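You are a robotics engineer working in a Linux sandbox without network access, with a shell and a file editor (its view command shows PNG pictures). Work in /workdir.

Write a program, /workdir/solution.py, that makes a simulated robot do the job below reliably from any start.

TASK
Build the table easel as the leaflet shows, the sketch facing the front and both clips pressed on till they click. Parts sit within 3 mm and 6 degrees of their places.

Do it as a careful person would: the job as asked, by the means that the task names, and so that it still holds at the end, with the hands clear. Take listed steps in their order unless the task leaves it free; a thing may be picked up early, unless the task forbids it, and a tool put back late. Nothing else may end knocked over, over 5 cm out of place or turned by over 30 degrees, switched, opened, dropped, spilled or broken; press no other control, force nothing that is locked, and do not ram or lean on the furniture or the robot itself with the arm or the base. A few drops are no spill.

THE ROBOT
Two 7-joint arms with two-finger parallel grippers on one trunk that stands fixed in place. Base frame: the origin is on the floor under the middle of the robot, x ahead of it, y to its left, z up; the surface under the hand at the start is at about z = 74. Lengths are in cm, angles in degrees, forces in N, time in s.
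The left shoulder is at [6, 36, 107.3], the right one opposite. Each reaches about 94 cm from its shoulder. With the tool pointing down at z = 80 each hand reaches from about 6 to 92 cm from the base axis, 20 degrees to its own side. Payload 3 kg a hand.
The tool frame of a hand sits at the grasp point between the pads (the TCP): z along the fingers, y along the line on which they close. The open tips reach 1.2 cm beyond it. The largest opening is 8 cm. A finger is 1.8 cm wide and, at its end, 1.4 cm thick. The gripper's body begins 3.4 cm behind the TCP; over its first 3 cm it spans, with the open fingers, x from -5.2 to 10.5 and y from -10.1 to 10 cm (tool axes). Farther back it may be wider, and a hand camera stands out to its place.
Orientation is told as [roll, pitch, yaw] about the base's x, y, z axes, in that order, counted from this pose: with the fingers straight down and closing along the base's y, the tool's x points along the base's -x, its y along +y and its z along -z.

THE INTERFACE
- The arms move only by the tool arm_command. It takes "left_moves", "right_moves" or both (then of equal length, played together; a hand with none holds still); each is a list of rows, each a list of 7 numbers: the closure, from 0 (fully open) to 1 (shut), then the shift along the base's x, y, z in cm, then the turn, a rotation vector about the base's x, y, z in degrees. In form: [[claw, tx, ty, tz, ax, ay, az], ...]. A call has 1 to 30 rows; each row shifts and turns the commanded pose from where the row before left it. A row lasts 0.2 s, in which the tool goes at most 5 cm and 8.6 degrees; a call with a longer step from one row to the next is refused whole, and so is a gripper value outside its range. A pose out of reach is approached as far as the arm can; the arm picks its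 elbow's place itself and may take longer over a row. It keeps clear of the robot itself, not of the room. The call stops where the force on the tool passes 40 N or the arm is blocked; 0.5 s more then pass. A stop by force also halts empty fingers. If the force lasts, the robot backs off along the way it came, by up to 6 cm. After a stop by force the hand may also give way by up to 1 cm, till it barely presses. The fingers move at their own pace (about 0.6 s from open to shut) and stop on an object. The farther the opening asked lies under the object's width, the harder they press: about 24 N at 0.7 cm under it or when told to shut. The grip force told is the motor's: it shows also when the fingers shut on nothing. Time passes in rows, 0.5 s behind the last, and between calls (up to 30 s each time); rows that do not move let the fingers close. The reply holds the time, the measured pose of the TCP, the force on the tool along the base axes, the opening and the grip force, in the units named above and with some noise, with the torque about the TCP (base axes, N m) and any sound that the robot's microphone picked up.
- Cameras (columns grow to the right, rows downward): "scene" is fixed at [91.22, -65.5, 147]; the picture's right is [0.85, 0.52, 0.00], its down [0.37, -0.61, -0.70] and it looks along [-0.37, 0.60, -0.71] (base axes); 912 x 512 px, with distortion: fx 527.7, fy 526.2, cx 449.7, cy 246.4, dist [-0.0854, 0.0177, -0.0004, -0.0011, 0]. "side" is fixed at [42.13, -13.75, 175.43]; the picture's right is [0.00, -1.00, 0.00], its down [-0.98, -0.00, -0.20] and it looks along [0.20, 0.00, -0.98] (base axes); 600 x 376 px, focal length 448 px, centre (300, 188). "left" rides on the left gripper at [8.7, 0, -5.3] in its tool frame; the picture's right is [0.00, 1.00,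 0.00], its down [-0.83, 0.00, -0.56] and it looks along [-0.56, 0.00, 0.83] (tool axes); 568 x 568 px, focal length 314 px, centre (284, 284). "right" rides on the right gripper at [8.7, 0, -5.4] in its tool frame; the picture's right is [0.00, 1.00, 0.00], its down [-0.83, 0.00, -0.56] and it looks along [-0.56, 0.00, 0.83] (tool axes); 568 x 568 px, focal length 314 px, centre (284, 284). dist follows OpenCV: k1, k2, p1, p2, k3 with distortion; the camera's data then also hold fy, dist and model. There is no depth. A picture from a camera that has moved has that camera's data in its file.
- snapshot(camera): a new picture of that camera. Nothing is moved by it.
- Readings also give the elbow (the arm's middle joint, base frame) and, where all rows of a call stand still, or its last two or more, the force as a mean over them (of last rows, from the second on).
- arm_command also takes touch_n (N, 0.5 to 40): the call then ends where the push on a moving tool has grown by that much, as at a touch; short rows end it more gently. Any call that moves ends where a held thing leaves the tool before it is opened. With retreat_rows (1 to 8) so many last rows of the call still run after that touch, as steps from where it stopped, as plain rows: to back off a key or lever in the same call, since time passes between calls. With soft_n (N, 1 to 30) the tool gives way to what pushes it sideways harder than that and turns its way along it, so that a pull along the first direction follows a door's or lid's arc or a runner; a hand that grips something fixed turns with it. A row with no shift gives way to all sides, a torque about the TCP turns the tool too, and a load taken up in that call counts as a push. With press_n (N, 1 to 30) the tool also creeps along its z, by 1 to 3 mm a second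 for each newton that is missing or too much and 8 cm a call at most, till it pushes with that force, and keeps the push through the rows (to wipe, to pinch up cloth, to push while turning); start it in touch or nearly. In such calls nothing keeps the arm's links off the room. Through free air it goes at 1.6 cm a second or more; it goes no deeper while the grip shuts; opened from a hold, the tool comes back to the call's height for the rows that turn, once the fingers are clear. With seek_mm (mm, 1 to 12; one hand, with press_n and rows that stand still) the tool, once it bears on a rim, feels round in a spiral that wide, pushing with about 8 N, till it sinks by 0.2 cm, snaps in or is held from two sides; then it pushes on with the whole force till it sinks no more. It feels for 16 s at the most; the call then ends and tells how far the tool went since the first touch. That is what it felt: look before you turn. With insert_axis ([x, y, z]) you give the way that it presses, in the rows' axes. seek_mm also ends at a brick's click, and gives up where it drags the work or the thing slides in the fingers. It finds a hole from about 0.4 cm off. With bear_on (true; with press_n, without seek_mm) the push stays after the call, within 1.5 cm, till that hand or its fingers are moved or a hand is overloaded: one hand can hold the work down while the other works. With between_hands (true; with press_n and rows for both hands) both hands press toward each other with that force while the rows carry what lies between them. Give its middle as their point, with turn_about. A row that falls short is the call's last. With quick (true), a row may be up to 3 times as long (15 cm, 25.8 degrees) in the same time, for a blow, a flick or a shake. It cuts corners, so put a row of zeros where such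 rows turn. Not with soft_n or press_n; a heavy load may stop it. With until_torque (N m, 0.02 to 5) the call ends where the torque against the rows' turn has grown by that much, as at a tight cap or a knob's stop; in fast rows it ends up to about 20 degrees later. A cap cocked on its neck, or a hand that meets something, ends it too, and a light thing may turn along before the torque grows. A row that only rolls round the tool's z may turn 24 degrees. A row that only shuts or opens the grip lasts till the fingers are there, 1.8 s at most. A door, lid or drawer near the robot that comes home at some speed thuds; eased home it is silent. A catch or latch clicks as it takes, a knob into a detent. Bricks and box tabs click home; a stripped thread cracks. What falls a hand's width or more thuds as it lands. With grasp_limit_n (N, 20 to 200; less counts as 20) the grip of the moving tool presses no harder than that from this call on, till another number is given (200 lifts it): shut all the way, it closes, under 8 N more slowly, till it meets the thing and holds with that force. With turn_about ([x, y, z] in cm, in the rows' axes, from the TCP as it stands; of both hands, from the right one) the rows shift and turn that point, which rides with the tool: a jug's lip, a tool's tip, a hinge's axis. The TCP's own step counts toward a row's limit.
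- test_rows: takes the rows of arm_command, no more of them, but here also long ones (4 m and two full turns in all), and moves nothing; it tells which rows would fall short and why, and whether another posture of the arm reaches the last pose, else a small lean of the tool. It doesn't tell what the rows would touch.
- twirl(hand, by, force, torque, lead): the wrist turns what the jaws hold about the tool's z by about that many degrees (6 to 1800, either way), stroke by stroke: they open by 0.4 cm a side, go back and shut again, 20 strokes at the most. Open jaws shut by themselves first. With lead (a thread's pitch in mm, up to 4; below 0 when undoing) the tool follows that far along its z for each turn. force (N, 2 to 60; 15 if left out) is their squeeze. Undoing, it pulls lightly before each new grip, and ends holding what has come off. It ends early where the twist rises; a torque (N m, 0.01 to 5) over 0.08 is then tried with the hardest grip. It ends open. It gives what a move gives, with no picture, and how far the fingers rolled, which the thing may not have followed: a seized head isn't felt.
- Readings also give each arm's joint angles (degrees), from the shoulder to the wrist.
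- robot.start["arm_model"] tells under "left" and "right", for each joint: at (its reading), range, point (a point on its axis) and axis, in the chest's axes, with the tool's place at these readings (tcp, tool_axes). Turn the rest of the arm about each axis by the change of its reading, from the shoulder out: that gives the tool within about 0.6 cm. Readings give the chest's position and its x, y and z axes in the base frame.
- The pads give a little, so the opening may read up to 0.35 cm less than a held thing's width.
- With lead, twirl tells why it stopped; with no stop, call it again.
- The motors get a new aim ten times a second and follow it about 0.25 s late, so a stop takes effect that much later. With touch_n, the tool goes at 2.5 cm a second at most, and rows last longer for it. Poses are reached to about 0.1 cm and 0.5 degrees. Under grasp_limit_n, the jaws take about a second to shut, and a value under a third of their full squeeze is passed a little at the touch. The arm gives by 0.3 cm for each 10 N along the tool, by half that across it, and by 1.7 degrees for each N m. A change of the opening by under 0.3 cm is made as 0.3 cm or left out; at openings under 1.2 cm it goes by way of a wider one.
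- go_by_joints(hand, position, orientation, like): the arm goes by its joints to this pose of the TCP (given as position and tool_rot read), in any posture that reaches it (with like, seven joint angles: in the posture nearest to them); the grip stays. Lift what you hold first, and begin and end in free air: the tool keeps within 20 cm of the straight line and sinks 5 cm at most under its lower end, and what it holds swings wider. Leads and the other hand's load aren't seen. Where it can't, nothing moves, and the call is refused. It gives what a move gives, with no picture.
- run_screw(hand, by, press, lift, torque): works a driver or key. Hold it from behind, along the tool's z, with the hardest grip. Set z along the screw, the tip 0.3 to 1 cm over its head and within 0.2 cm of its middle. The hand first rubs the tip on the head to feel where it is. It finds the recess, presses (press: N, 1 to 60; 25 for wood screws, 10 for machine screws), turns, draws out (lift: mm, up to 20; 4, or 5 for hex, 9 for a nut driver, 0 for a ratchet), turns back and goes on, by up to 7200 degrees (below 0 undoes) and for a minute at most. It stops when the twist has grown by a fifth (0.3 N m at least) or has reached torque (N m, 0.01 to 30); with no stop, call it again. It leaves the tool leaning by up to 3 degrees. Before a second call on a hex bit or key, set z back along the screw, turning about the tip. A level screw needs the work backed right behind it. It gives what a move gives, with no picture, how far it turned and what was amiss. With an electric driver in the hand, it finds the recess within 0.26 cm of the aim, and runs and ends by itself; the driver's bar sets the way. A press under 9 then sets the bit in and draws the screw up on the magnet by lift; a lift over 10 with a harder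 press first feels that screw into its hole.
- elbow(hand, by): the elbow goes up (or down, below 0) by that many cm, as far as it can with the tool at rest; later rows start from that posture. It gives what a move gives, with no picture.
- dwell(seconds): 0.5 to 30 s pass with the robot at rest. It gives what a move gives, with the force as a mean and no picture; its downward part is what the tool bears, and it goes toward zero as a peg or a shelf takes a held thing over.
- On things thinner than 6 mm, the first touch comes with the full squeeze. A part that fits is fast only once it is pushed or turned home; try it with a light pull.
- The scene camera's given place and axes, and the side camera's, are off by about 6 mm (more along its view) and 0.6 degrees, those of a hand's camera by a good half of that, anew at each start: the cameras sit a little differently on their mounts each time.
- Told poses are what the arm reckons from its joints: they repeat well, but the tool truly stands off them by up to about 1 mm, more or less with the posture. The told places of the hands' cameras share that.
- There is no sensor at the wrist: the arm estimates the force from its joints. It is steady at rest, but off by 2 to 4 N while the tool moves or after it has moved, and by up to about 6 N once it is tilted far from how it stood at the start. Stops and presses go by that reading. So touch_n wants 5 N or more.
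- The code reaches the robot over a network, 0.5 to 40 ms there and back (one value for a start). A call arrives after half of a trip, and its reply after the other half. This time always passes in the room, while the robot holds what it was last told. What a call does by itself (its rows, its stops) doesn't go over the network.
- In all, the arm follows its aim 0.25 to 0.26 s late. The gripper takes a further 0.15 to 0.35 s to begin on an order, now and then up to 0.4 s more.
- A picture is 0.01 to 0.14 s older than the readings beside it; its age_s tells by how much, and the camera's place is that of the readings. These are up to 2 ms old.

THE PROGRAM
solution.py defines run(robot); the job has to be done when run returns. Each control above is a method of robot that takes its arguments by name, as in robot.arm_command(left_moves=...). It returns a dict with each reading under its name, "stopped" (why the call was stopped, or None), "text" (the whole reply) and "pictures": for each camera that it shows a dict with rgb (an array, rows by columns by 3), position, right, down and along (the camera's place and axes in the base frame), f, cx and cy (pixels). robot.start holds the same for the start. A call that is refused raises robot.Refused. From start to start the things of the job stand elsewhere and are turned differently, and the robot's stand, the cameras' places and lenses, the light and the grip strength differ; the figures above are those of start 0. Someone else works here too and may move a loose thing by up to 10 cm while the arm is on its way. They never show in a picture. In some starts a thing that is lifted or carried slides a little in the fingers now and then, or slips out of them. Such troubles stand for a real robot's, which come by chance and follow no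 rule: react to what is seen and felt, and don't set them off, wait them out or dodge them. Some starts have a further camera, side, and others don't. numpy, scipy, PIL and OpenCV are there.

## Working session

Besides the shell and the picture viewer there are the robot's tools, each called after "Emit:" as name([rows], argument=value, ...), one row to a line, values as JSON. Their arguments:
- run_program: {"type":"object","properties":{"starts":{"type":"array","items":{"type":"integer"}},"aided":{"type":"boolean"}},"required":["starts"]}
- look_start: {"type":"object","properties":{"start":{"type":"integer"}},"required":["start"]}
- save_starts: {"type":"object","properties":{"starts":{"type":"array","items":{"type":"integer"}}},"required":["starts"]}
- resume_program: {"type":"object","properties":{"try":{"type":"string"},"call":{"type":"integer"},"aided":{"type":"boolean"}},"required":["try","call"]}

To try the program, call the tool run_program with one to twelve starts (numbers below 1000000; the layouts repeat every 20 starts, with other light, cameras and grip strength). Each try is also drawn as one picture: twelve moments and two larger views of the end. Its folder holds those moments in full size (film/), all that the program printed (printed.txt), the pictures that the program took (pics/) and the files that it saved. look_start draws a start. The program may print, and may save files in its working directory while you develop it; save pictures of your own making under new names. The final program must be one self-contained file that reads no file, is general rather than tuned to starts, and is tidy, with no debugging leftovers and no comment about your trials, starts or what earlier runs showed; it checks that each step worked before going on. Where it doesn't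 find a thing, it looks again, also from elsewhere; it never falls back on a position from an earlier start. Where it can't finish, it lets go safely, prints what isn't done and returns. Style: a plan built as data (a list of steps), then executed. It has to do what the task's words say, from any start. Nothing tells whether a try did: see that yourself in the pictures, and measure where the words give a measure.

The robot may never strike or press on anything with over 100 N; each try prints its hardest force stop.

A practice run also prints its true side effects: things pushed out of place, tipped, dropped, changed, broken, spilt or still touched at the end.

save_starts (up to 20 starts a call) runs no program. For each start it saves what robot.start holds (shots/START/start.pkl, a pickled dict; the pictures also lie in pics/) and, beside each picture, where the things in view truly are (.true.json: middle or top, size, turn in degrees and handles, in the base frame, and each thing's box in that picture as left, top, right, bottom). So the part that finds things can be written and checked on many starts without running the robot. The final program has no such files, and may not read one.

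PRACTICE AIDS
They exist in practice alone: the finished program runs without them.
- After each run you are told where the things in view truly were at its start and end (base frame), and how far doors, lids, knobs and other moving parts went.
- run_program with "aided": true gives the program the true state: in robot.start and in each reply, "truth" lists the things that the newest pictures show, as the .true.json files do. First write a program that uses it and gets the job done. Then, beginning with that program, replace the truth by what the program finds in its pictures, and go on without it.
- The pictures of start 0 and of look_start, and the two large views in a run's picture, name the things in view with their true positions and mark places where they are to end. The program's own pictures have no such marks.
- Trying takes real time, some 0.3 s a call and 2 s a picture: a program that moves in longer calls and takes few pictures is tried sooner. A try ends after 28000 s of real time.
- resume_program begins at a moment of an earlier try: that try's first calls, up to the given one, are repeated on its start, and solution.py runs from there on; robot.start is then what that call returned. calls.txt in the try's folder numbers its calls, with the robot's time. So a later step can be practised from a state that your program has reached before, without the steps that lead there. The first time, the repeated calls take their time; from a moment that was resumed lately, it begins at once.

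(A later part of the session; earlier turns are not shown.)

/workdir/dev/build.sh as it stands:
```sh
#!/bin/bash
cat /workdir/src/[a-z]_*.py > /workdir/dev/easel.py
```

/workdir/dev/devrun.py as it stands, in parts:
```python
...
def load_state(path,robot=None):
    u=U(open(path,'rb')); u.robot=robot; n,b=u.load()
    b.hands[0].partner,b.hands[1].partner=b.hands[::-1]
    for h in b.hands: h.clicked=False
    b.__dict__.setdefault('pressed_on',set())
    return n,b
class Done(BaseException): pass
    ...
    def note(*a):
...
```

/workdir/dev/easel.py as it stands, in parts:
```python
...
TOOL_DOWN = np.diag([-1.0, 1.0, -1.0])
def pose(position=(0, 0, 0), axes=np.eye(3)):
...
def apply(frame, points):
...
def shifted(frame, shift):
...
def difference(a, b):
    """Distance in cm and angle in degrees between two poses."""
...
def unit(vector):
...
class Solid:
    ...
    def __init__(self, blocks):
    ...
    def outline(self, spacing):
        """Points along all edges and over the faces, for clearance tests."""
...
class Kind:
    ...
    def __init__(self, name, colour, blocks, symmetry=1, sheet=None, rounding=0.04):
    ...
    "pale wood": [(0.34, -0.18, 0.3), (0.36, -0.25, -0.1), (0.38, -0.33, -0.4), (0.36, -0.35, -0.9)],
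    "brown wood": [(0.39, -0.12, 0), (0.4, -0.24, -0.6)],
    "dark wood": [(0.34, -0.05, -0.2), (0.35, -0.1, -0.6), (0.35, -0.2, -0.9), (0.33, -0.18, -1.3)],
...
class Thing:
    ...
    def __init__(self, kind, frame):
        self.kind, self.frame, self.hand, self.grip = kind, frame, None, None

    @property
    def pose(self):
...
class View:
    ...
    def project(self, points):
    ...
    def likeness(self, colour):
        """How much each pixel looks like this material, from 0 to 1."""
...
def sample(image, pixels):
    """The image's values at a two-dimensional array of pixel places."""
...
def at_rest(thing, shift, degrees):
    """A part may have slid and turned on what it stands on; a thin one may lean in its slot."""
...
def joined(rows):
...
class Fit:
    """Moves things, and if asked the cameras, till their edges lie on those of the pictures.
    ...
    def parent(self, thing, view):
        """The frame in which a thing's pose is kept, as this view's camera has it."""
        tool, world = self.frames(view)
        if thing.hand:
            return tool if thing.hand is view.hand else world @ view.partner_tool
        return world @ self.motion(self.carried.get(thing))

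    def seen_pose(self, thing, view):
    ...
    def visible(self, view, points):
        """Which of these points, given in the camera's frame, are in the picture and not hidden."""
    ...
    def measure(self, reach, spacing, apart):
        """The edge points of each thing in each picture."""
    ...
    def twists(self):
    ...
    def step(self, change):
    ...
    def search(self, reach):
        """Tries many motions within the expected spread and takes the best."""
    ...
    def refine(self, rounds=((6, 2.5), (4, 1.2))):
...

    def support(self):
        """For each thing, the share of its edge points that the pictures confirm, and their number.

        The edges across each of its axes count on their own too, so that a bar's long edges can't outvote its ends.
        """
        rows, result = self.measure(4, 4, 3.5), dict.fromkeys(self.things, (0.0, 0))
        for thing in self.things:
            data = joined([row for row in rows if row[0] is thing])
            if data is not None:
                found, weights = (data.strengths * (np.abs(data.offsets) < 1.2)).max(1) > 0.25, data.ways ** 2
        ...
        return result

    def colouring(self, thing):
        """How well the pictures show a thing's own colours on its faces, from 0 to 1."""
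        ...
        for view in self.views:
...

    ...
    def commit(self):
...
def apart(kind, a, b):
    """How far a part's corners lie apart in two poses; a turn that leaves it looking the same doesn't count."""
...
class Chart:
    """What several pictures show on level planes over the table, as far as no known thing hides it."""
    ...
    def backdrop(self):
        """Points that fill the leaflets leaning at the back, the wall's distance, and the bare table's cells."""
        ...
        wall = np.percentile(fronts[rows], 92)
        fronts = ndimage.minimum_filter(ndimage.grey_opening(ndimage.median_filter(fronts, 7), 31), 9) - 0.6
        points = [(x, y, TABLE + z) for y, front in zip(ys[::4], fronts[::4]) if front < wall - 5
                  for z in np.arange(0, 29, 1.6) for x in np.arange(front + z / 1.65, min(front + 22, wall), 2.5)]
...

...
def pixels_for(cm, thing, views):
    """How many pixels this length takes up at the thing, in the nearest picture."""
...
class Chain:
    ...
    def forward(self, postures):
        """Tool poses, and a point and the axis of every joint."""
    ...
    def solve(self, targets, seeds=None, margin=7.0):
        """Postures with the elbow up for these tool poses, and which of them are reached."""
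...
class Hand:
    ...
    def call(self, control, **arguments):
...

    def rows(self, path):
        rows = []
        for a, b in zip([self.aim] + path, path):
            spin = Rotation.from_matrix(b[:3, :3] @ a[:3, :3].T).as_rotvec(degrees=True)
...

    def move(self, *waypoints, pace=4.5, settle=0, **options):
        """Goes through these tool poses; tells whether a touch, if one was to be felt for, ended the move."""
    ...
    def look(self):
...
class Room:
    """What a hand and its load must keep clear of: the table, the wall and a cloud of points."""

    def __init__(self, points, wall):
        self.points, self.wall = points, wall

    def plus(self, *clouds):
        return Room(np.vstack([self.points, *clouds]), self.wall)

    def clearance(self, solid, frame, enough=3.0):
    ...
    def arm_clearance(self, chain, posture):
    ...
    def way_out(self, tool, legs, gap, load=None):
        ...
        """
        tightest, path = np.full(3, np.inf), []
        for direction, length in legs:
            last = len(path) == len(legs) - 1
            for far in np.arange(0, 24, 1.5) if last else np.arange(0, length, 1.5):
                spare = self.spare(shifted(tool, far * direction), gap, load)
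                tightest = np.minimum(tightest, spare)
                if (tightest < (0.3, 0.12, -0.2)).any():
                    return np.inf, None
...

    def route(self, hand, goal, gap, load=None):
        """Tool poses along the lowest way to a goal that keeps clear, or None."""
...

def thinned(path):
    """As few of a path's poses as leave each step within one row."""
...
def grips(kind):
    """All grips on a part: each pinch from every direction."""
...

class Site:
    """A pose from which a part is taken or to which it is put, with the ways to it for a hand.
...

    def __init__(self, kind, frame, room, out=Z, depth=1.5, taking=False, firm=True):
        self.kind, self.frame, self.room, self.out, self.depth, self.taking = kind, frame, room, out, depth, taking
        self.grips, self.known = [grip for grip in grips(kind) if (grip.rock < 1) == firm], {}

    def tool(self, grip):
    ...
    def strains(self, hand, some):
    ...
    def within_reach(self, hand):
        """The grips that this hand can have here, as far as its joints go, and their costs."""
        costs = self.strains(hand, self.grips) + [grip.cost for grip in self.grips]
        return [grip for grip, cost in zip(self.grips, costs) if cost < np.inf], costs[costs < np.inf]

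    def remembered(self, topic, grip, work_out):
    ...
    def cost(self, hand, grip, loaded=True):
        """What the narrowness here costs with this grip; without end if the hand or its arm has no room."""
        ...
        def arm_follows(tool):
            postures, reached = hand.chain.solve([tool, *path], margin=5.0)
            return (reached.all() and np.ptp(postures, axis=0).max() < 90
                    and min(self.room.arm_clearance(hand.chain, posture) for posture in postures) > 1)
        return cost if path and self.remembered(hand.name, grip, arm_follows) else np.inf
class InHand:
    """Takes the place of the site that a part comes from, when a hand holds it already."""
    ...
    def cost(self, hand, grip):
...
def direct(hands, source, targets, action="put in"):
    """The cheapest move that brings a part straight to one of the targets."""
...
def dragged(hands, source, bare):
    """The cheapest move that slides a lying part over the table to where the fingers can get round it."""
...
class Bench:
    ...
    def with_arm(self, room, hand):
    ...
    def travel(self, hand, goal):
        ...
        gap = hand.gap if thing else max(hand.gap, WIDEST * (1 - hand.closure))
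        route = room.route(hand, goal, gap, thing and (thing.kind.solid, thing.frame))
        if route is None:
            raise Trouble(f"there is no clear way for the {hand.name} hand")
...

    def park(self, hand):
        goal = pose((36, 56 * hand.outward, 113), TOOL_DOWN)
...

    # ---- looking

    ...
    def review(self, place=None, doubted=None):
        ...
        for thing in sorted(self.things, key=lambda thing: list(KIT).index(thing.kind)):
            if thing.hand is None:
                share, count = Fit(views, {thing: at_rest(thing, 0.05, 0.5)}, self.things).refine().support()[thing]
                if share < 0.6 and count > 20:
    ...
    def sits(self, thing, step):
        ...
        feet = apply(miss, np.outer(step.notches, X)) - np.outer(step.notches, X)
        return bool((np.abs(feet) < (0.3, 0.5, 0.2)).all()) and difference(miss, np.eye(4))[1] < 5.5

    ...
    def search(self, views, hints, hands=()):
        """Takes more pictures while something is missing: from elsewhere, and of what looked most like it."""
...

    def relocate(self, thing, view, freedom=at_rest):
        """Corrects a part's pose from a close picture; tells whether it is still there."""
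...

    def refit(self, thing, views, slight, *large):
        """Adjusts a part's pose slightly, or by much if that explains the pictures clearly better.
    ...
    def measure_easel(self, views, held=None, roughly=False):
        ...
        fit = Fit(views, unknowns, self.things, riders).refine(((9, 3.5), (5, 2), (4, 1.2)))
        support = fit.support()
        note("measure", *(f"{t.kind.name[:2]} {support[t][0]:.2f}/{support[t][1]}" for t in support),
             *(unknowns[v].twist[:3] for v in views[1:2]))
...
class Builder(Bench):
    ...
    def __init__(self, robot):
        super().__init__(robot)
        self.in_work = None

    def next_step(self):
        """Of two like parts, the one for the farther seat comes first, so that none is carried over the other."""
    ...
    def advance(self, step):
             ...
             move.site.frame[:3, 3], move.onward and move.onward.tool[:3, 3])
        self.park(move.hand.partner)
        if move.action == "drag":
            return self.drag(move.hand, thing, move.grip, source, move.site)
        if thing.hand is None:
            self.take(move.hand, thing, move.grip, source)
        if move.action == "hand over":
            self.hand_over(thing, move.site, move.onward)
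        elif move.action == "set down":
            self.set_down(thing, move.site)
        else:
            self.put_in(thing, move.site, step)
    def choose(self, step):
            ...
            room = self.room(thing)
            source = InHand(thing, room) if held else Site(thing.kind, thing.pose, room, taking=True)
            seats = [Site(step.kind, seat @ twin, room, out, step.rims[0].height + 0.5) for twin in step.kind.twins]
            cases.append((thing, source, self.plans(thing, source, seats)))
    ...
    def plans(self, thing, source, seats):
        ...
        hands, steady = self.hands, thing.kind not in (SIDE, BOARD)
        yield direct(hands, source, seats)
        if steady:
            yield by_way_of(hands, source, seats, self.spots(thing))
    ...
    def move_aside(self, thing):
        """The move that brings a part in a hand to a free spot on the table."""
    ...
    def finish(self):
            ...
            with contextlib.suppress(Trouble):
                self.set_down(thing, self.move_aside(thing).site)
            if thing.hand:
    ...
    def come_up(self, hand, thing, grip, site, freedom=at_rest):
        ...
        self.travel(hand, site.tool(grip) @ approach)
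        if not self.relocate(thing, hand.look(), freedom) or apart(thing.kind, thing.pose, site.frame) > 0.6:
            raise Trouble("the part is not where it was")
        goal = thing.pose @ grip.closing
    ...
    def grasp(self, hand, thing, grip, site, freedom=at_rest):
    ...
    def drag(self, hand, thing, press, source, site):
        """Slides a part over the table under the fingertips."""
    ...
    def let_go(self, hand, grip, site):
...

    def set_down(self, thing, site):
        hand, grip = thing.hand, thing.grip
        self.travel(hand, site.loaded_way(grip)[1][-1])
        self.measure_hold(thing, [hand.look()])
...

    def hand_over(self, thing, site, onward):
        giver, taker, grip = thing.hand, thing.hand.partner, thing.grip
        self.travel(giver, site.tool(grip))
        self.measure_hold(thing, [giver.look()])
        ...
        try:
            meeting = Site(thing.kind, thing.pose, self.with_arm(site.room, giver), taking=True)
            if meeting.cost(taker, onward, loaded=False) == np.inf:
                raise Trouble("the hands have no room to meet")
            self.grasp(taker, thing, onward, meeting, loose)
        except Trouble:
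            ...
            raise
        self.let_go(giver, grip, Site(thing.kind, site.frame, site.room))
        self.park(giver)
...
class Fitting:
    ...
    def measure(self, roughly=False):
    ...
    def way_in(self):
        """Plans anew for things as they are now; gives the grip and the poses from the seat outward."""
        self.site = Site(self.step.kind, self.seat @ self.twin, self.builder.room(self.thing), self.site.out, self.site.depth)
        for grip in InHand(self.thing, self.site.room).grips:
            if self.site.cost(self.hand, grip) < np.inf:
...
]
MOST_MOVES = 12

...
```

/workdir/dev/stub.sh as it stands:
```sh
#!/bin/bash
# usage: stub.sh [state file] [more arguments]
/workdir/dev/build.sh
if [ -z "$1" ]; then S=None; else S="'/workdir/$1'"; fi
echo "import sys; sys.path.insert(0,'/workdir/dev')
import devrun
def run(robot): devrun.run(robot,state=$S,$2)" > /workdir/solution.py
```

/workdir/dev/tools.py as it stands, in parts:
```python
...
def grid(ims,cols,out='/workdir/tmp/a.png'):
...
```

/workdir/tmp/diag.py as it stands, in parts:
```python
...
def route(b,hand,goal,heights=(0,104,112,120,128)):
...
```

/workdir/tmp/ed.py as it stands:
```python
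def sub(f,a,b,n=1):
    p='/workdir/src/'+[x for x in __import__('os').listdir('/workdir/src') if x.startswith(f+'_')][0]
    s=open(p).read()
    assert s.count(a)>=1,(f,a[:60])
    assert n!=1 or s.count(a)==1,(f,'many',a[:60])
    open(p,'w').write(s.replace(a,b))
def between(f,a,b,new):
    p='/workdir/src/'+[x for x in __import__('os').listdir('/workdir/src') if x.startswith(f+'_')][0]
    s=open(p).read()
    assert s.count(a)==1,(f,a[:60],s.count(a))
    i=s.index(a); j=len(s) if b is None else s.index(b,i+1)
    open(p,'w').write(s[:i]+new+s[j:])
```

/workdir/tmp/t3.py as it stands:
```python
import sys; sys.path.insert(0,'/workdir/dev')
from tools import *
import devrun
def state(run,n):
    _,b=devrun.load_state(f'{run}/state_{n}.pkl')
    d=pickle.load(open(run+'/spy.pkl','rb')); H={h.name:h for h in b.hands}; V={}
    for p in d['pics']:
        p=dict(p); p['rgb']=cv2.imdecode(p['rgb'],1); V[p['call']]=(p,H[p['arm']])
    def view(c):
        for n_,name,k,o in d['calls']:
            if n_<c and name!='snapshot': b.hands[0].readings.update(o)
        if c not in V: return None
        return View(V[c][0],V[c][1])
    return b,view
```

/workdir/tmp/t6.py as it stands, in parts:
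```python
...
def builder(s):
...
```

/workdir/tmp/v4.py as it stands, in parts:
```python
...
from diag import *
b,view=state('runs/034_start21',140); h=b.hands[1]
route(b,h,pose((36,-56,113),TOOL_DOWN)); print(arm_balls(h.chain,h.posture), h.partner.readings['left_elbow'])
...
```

View /workdir/tmp/a.png

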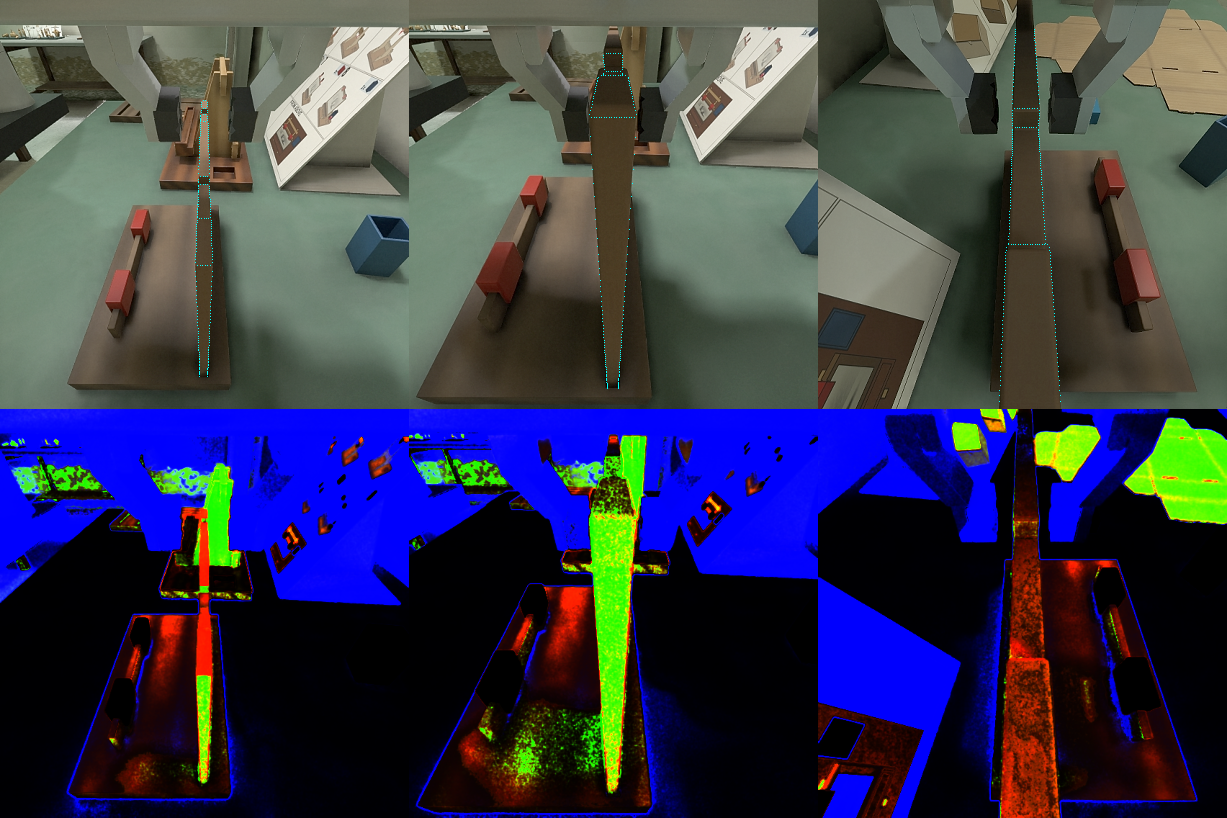

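```bash
cd /workdir; cat > tmp/v6.py <<'E'
import sys,glob; sys.path.insert(0,'/workdir/tmp')
from diag import *
from scipy.cluster.vq import kmeans2
import collections
low=collections.defaultdict(list)
for run in sorted(glob.glob('runs/034_start*')):
    n=min(int(p.split('_')[-1][:-4]) for p in glob.glob(run+'/state_*.pkl'))
    b,view=state(run,n); V=[v for v in (view(c) for c in range(4,n+1)) if v]
    out=[]
    for t in b.things:
        f=Fit(V,{t:at_rest(t,.05,.5)},b.things).refine()
        if t.kind in(BOARD,LEDGE,CUP,RACK,SIDE): out.append(f'{t.kind.name[:2]} {f.detail[t][0] if f.support() else 0:.2f}/{f.support()[t][0]:.2f}/{f.colouring(t):.2f}')
        for v in V:
            fr=f.seen_pose(t,v); pts=apply(fr,t.kind.skin); k=np.flatnonzero((t.kind.skin_normals@fr[:3,:3].T*unit(pts)).sum(1)<-.3); k=k[f.visible(v,pts[k])]
            if not len(k): continue
            px=v.project(pts[k])[None]; sh=sample(v.shades,px)[0]-v.hand.table_shade
            for col,m in ((t.kind.colour,~t.kind.papered[k]),('paper',t.kind.papered[k])):
                l=sample(v.likeness(col),px)[0]; low[t.kind.name,col].append(np.c_[sh,l][m])
    print(run[-2:],*out)
for k,a in low.items():
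    a=np.vstack(a)
    if len(a)>50:
        bad=a[a[:,3]<.4]; c,lab=kmeans2(bad[:,:3]/SHADE_SPREAD,4,seed=1,minit='++')
        print(k,round(a[:,3].mean(),2),[(tuple((x*SHADE_SPREAD).round(2).tolist()),round((lab==i).sum()/len(a),2).item()) for i,x in enumerate(c.astype(float))])
E
python3 tmp/v6.py 2>&1 | cut -c1-260
```

```text
scipy/cluster/vq.py:616: RuntimeWarning: invalid value encountered in divide
  probs = D2/D2.sum()
scipy/_lib/_util.py:352: UserWarning: One of the clusters is empty. Re-run kmeans with a different initialization.
  return fun(*args, **kwargs)
20 ra 0.93/0.93/0.96 si 0.97/0.97/0.95 si 0.95/0.95/0.91 bo 0.61/0.61/0.93 le 0.97/0.97/0.87 cu 0.80/0.80/0.91
21 ra 0.91/0.91/0.96 si 0.94/0.94/0.93 si 0.95/0.95/0.92 bo 0.79/0.79/0.93 le 0.98/0.98/0.79 cu 0.88/0.88/0.90
22 ra 0.91/0.91/0.96 si 0.94/0.94/0.94 si 0.95/0.95/0.94 bo 0.80/0.80/0.94 le 0.98/0.98/0.87 cu 0.95/0.95/0.95
23 ra 0.88/0.88/0.93 si 0.96/0.96/0.93 si 0.96/0.96/0.90 bo 0.72/0.72/0.95 le 0.98/0.98/0.93 cu 0.96/0.96/0.92
24 ra 0.88/0.88/0.95 si 0.96/0.96/0.90 si 0.94/0.94/0.90 bo 0.82/0.82/0.92 le 0.99/0.99/0.78 cu 0.93/0.93/0.95
25 ra 0.90/0.90/0.95 si 0.96/0.96/0.92 si 0.91/0.91/0.89 bo 0.95/0.95/0.92 le 0.92/0.92/0.78 cu 0.88/0.88/0.89
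26 ra 0.84/0.84/0.96 si 0.94/0.94/0.94 si 0.89/0.89/0.92 bo 0.76/0.76/0.94 le 0.98/0.98/0.85 cu 0.89/0.89/0.95
27 ra 0.83/0.83/0.96 si 0.90/0.90/0.93 si 0.85/0.85/0.93 bo 0.81/0.81/0.92 le 0.90/0.90/0.81 cu 0.91/0.91/0.82
28 ra 0.82/0.82/0.95 si 0.97/0.97/0.93 si 0.95/0.95/0.94 bo 0.77/0.77/0.96 le 0.98/0.98/0.87 cu 0.92/0.92/0.90
29 ra 0.92/0.92/0.89 si 0.96/0.96/0.96 si 0.93/0.93/0.94 bo 0.75/0.75/0.95 le 0.95/0.95/0.81 cu 0.93/0.93/0.86
30 ra 0.80/0.80/0.95 si 0.93/0.93/0.94 si 0.89/0.89/0.95 bo 0.96/0.96/0.95 le 0.92/0.92/0.74 cu 0.87/0.87/0.88
31 ra 0.88/0.88/0.94 si 0.96/0.96/0.96 si 0.96/0.96/0.96 bo 0.73/0.73/0.95 le 0.96/0.96/0.82 cu 0.93/0.93/0.91
('base', 'red wood') 0.95 [((0.34, -0.18, -0.93), 0.02), ((0.12, -0.01, -0.42), 0.01), ((0.2, -0.12, -0.94), 0.01), ((0.84, -0.16, -1.68), 0.0)]
('rack', 'dark wood') 0.94 [((0.38, -0.17, -0.14), 0.01), ((0.41, -0.28, -1.15), 0.01), ((0.13, -0.08, -0.85), 0.01), ((0.24, 0.06, -0.88), 0.0)]
('holder', 'dark wood') 0.9 [((0.13, -0.06, -0.67), 0.02), ((0.48, -0.21, -1.29), 0.01), ((0.68, -0.03, -0.34), 0.01), ((0.45, -0.07, -0.15), 0.02)]
('side', 'pale wood') 0.93 [((0.38, -0.16, -0.51), 0.01), ((0.42, -0.25, -0.75), 0.02), ((0.4, -0.2, -0.7), 0.01), ((0.37, -0.12, -0.07), 0.0)]
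('board', 'brown wood') 0.82 [((0.28, -0.15, -0.56), 0.03), ((0.31, -0.06, -0.37), 0.05), ((0.4, -0.29, -0.95), 0.02), ((0.21, -0.02, -0.15), 0.03)]
('board', 'paper') 1.0 [((0.34, -0.07, -0.51), 0.0), ((0.3, -0.02, -0.19), 0.0), ((0.31, -0.06, -0.4), 0.0), ((0.31, -0.06, -0.4), 0.0)]
('clip', 'red') 0.93 [((0.64, -0.08, -0.72), 0.01), ((0.52, -0.12, -0.89), 0.01), ((0.71, -0.16, -1.01), 0.02), ((0.45, -0.06, -0.42), 0.01)]
('ledge', 'red wood') 0.81 [((0.36, -0.25, -1.15), 0.04), ((0.1, -0.06, -0.82), 0.05), ((0.36, -0.08, -0.27), 0.02), ((0.23, -0.17, -1.21), 0.05)]
('rail', 'pale wood') 0.91 [((0.14, -0.11, -0.6), 0.02), ((0.36, -0.23, -0.89), 0.01), ((0.39, -0.15, -0.53), 0.0), ((0.2, -0.19, -0.91), 0.03)]
('cup', 'blue') 0.92 [((0.16, 0.19, -0.04), 0.01), ((-0.0, 0.51, -1.94), 0.01), ((0.1, 0.38, -2.02), 0.01), ((-0.07, 0.08, -0.57), 0.02)]
```

```bash
cd /workdir; cp -r src tmp/src_v5; cat > tmp/e.py <<'E'
import sys; sys.path.insert(0,'/workdir/tmp')
from ed import *
sub('c','"brown wood": [(0.39, -0.12, 0), (0.4, -0.24, -0.6)],','"brown wood": [(0.39, -0.12, 0), (0.4, -0.24, -0.6), (0.31, -0.09, -0.45), (0.39, -0.29, -0.95)],')
# support
between('d','    def support(self):','    def colouring','''    def support(self, wary=True):
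        """For each thing, the share of its edge points that the pictures confirm, and their number.

        If wary, the edges across each axis count on their own too: a bar's long edges can't outvote its ends then.
        """
        rows, result = self.measure(4, 4, 3.5), dict.fromkeys(self.things, (0.0, 0))
        for thing in self.things:
            data = joined([row for row in rows if row[0] is thing])
            if data is not None:
                found, weights = (data.strengths * (np.abs(data.offsets) < 1.2)).max(1) > 0.25, data.ways ** 2
                by_axis = (found @ weights + 6 * found.mean()) / (weights.sum(0) + 6)
                result[thing] = min(found.mean(), by_axis.min() + 0.2 if wary else 1), len(found)
                self.detail = getattr(self, "detail", {}) | {thing: (found.mean(), by_axis)}  # dev
        return result

''')
# backdrop
sub('e','''        fronts = ndimage.minimum_filter(ndimage.grey_opening(ndimage.median_filter(fronts, 7), 31), 9) - 0.6
''','''        fronts = ndimage.minimum_filter(ndimage.grey_opening(ndimage.median_filter(fronts, 31), 31), 9) - 0.6
        for x, y, _ in (point for thing in self.scene for point in apply(thing.pose, thing.kind.outline[::5])):
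            fronts[np.abs(ys - y) < 2] = np.maximum(fronts[np.abs(ys - y) < 2], x + 0.5)
''')
# hand
sub('f','''    def rows(self, path):
        rows = []
''','''    def rows(self, path):
        rows = []
''')
sub('f','''    def move(self, *waypoints''','''    def can_follow(self, path):
        """Asks the robot whether its joints and its other arm allow this path."""
        rows = self.rows(path[::-(len(path) // 30 + 1)][::-1])
        return "fall short" not in self.call("test_rows", **{self.name + "_moves": rows})["text"]

    def move(self, *waypoints''')
# room
sub('g','''    def __init__(self, points, wall):
        self.points, self.wall = points, wall

    def plus(self, *clouds):
        return Room(np.vstack([self.points, *clouds]), self.wall)
''','''    def __init__(self, points, wall, grace=0.0):
        self.points, self.wall, self.grace = points, wall, grace

    def plus(self, *clouds):
        return Room(np.vstack([self.points, *clouds]), self.wall, self.grace)

    def eased(self):
        """The same room with narrower margins, so that a plan under way is not given up for a hair's breadth."""
        return Room(self.points, self.wall, 0.12)
''')
sub('g','''        tightest, path = np.full(3, np.inf), []
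''','''        tightest, path = self.spare(tool, gap, load), []
        least = np.array([0.3, 0.12, min(-0.2, tightest[2] - 0.1)]) - self.grace
''')
sub('g','''            for far in np.arange(0, 24, 1.5) if last else np.arange(0, length, 1.5):''','''            for far in np.arange(0, 24 + 25 * self.grace if last else length, 1.5):''')
sub('g','(tightest < (0.3, 0.12, -0.2)).any()','(tightest < least).any()')
between('g','    def route(self','def thinned','''    def routes(self, hand, goal, gap, load=None):
        """Tool poses along ways to a goal that keep clear: low and direct ones first, then some that dodge."""
        chain, start = hand.chain, hand.tool
        (last,), (reached,) = chain.solve([goal], margin=2.0)
        at_ends = [self.spare(end, gap, load) - 0.4 for end in (start, goal)]
        arm_needs = min(0, self.arm_clearance(chain, hand.posture) - 0.4)
        dodges = (0 * Y, 16 * hand.outward * Y, -10 * start[:3, 2], 10 * hand.outward * Y - 10 * X)
        for margin, dodge in itertools.product((2.5, 1.0), dodges) if reached else ():
            for height in (0, *np.arange(min(start[2, 3], goal[2, 3]) + 4, 130, 4)):
                raised = [shifted(end, Z * max(height - end[2, 3], 0)) for end in (shifted(start, dodge), goal)]
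                corners = [hand.posture, *chain.solve(raised, [hand.posture, last], margin=2.0)[0], last]
                postures = np.vstack([np.linspace(a, b, int(np.abs(b - a).max() / 2) + 2)[1:]
                                      for a, b in zip(corners, corners[1:])])
                tools = chain.forward(postures)[0]
                needed = np.minimum(margin, np.minimum(*(
                    spare + 0.1 * np.linalg.norm(tools[:, :3, 3] - end[:3, 3], axis=1)[:, None]
                    for spare, end in zip(at_ends, (start, goal)))))
                if all((self.spare(tool, gap, load) >= least).all() and self.arm_clearance(chain, posture) > arm_needs
                       for tool, posture, least in zip(tools, postures, needed)):
                    yield thinned([start, *tools[:-1], goal])
                    break


''')
sub('h','''            postures, reached = hand.chain.solve([tool, *path], margin=5.0)
            return (reached.all() and np.ptp(postures, axis=0).max() < 90
                    and min(self.room.arm_clearance(hand.chain, posture) for posture in postures) > 1)''','''            postures, reached = hand.chain.solve([tool, *path], margin=6 - 25 * self.room.grace)
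            clearance = min(self.room.arm_clearance(hand.chain, posture) for posture in postures)
            return reached.all() and np.ptp(postures, axis=0).max() < 90 and clearance > 1.5 - 8 * self.room.grace''')
# bench
sub('i','''        route = room.route(hand, goal, gap, thing and (thing.kind.solid, thing.frame))
''','''        route = next(filter(hand.can_follow, room.routes(hand, goal, gap, thing and (thing.kind.solid, thing.frame))), None)
''')
between('i','    def park(self, hand):','    # ---- looking','''    def park(self, hand, insist=True):
        """Takes a hand out to its side, and the other one first if that is in its way."""
        goal = pose((36, 56 * hand.outward, 113), TOOL_DOWN)
        try:
            if difference(hand.tool, goal)[0] > 3:
                self.travel(hand, goal)
        except Trouble:
            if not insist:
                raise
            self.park(hand.partner, insist=False)
            self.travel(hand, goal)

''')
sub('i','''        return bool((np.abs(feet) < (0.3, 0.5, 0.2)).all()) and difference(miss, np.eye(4))[1] < 5.5''','''        return (np.abs(feet + 0.15 * Z) < (0.3, 0.5, 0.35)).all() and difference(miss, np.eye(4))[1] < 5.5''')
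between('i','    def relocate(self','    def refit(','''    def relocate(self, thing, view, freedom=at_rest, wary=False):
        """Corrects a part's pose from a close picture; tells whether it is still there."""
        fit = Fit([view], {thing: freedom(thing, 0.5, 3)}, self.things)
        share, count = fit.search(pixels_for(1.5, thing, [view])).refine().support(wary)[thing]
        note("relocate", thing.kind.name, fit.colouring(thing), share, count, getattr(fit, "detail", {}).get(thing), fit.twists()[:3], np.degrees(fit.twists()[3:]))
        there = share * count / (count + 4) > (0.55 if wary else 0.42) and fit.colouring(thing) > 0.3
        if there:
            fit.commit()
        return there

''')
sub('i','''        support = fit.support()
        note("measure"''','''        support = fit.support(wary=False)
        note("measure"''')
sub('j','''        self.in_work = None

    def next_step''','''        self.in_work, self.looked_for = None, set()

    def next_step''')
sub('j','''        if not self.relocate(thing, hand.look(), freedom) or apart(thing.kind, thing.pose, site.frame) > 0.6:
            raise''','''        there = self.relocate(thing, hand.look(), freedom, wary=thing not in self.looked_for)
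        if not there or apart(thing.kind, thing.pose, site.frame) > 0.6:
            self.looked_for.add(thing)
            raise''')
sub('j','''            self.hand_over(thing, move.site, move.onward)''','''            self.hand_over(thing, move)''')
sub('j','''            self.set_down(thing, move.site)
        else''','''            self.set_down(thing, move)
        else''')
sub('j','self.set_down(thing, self.move_aside(thing).site)','self.set_down(thing, self.move_aside(thing))')
sub('j','''    def set_down(self, thing, site):
        hand, grip = thing.hand, thing.grip
''','''    def set_down(self, thing, move):
        hand, grip, site = move.hand, move.grip, move.site
''')
sub('j','''    def hand_over(self, thing, site, onward):
        giver, taker, grip = thing.hand, thing.hand.partner, thing.grip
''','''    def hand_over(self, thing, move):
        giver, taker, grip, site = move.hand, move.hand.partner, move.grip, move.site
''')
sub('j','self.with_arm(site.room, giver), taking=True)','self.with_arm(site.room.eased(), giver), taking=True)')
sub('j','meeting.cost(taker, onward, loaded=False)','meeting.cost(taker, move.onward, loaded=False)')
sub('j','self.grasp(taker, thing, onward, meeting, loose)','self.grasp(taker, thing, move.onward, meeting, loose)')
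sub('j','self.let_go(giver, grip, Site(thing.kind, site.frame, site.room))','self.let_go(giver, grip, site)')
sub('j','''        self.site = Site(self.step.kind, self.seat @ self.twin, self.builder.room(self.thing), self.site.out, self.site.depth)
        for grip in InHand(self.thing, self.site.room).grips:''','''        room = self.builder.room(self.thing).eased()
        self.site = Site(self.step.kind, self.seat @ self.twin, room, self.site.out, self.site.depth)
        for grip in InHand(self.thing, room).grips:''')
E
python3 tmp/e.py; dev/build.sh; sed -i "s/b.__dict__.setdefault('pressed_on',set())/b.__dict__.setdefault('pressed_on',set()); b.__dict__.setdefault('looked_for',set())/" dev/devrun.py
cat > tmp/v7.py <<'E'
import sys,glob; sys.path.insert(0,'/workdir/tmp')
from diag import *
ims=[]
for run in sorted(glob.glob('runs/034_start*')):
    n=min(int(p.split('_')[-1][:-4]) for p in glob.glob(run+'/state_*.pkl'))
    b,view=state(run,n); V=[v for v in (view(c) for c in range(4,n+1)) if v]
    b.backdrop,b.wall,b.bare=Chart(V,b.things).backdrop()
    im=np.full((100*3,135*3,3),255,np.uint8)
    P=lambda p:(int((64-p[1])*3),int((117-p[0])*3))
    for p in b.bare[::3]: cv2.circle(im,P(p),1,(200,230,200),-1)
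    for p in b.backdrop: cv2.circle(im,P(p),1,(0,0,255),-1)
    for t in b.things:
        for p in apply(t.pose,t.kind.outline[::3]): cv2.circle(im,P(p),0,(90,40,0),-1)
    cv2.line(im,P((b.wall,64)),P((b.wall,-70)),(0,0,0)); cv2.putText(im,run[-7:],(4,290),0,.5,(0,0,0))
    ims.append(cv2.resize(im,None,fx=.75,fy=.75,interpolation=cv2.INTER_AREA))
grid(ims,4)
b,view=state('runs/034_start21',140); h=b.hands[1]
room=b.with_arm(b.room(),h.partner)
for r in room.routes(h,pose((36,-56,113),TOOL_DOWN),8.0): print(len(r),r[len(r)//3][:3,3])
E
python3 tmp/v7.py
```

```text
19 [ 40.2  -19.35  95.66]
20 [ 36.16 -15.46  97.46]
19 [ 40.2  -19.35  95.66]
25 [ 37.06  -4.99 112.78]
20 [ 36.16 -15.46  97.46]
```

View /workdir/tmp/a.png

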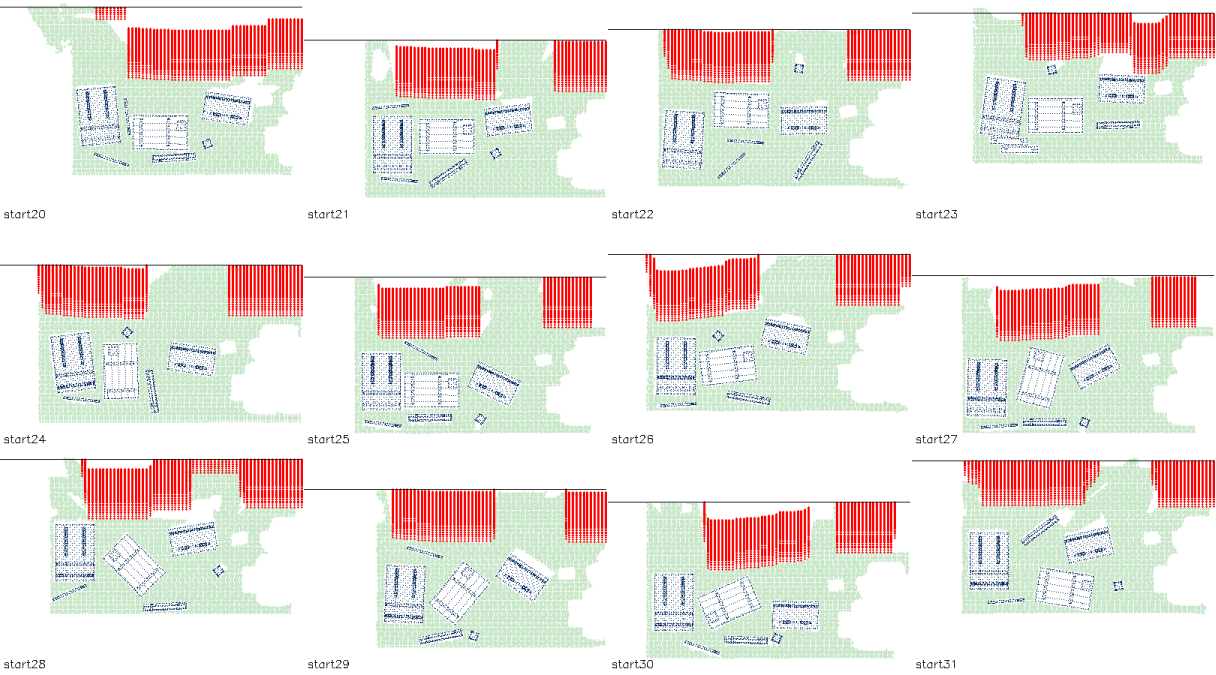

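```bash
cd /workdir; cat > tmp/e.py <<'E'
import sys; sys.path.insert(0,'/workdir/tmp')
from ed import *
sub('c','''        self.kind, self.frame, self.hand, self.grip = kind, frame, None, None
''','''        self.kind, self.frame, self.hand, self.grip = kind, frame, None, None
        self.setbacks = []
''')
sub('h','''    def __init__(self, kind, frame, room, out=Z, depth=1.5, taking=False, firm=True):
        self.kind, self.frame, self.room, self.out, self.depth, self.taking = kind, frame, room, out, depth, taking
        self.grips, self.known = [grip for grip in grips(kind) if (grip.rock < 1) == firm], {}
''','''    def __init__(self, kind, frame, room, out=Z, depth=1.5, taking=False, firm=True, setbacks=()):
        self.kind, self.frame, self.room, self.out, self.depth, self.taking = kind, frame, room, out, depth, taking
        self.grips = [grip for grip in grips(kind) if (grip.rock < 1) == firm]
        self.setbacks, self.known = setbacks, {}
''')
sub('h','''        costs = self.strains(hand, self.grips) + [grip.cost for grip in self.grips]
''','''        costs = self.strains(hand, self.grips)
        costs += [grip.cost + 3 * max(failures(self.setbacks, hand, grip) - 1, 0) for grip in self.grips]
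''')
sub('h','''class Site:''','''def failures(setbacks, hand, grip):
    """How many of these failed moves were made by this hand with a grip like this one."""
    return sum(move.hand is hand and np.less(difference(move.grip.tool, grip.tool), (3, 25)).all() for move in setbacks)


class Site:''')
sub('j','''        self.park(move.hand.partner)
        if move.action == "drag":
            return self.drag(move.hand, thing, move.grip, source, move.site)
''','''        try:
            self.carry_out(move, thing, source, step)
        except Trouble:
            thing.setbacks.append(move._replace(site=None))
            raise

    def carry_out(self, move, thing, source, step):
        self.park(move.hand.partner)
        if move.action == "drag":
            return self.drag(move.hand, thing, move.grip, source, move.site)
''')
sub('j','''            source = InHand(thing, room) if held else Site(thing.kind, thing.pose, room, taking=True)
''','''            source = InHand(thing, room) if held else Site(thing.kind, thing.pose, room, taking=True, setbacks=thing.setbacks)
''')
sub('j','''        yield direct(hands, source, seats)
        if steady:''','''        if not thing.hand or failures(thing.setbacks, thing.hand, thing.grip) < 2:
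            yield direct(hands, source, seats)
        if steady:''')
sub('j','''        if thing.hand is None:
            yield dragged(''','''        if thing.hand:
            yield direct(hands, source, seats)
        else:
            yield dragged(''')
sub('j','''        self.in_work, self.looked_for = None, set()
''','''        self.in_work = None
''')
sub('j','''        there = self.relocate(thing, hand.look(), freedom, wary=thing not in self.looked_for)
        if not there or apart(thing.kind, thing.pose, site.frame) > 0.6:
            self.looked_for.add(thing)
''','''        there = self.relocate(thing, hand.look(), freedom, wary=len(thing.setbacks) < 2)
        if not there or apart(thing.kind, thing.pose, site.frame) > 0.6:
''')
sub('k','MOST_MOVES = 12','MOST_MOVES = 14')
E
python3 tmp/e.py; sed -i "s/; b.__dict__.setdefault('looked_for',set())/\n    for t in b.things: t.__dict__.setdefault('setbacks',[])/" dev/devrun.py; dev/stub.sh; python3 tmp/u2.py 034_start27:423 034_start25:290 034_start22:238 2>&1 | tail
```

```text
runs/034_start27 cup [ 35.1  55.9 109.9] put in left [ 1.1 -0.   6. ] 37 [58.8  7.5 77.8] -105.25 None 0
runs/034_start25 ledge [39.6  9.5 78.8] put in left [8.8 0.  1.5] 22 [39.6  9.7 79. ] 0.16 None 2
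runs/034_start22 board [ 67.5 -23.   82.1] put in right [ 2.5  0.  13.3] 23 [67.6  7.1 86.9] -2.4 None 0
```

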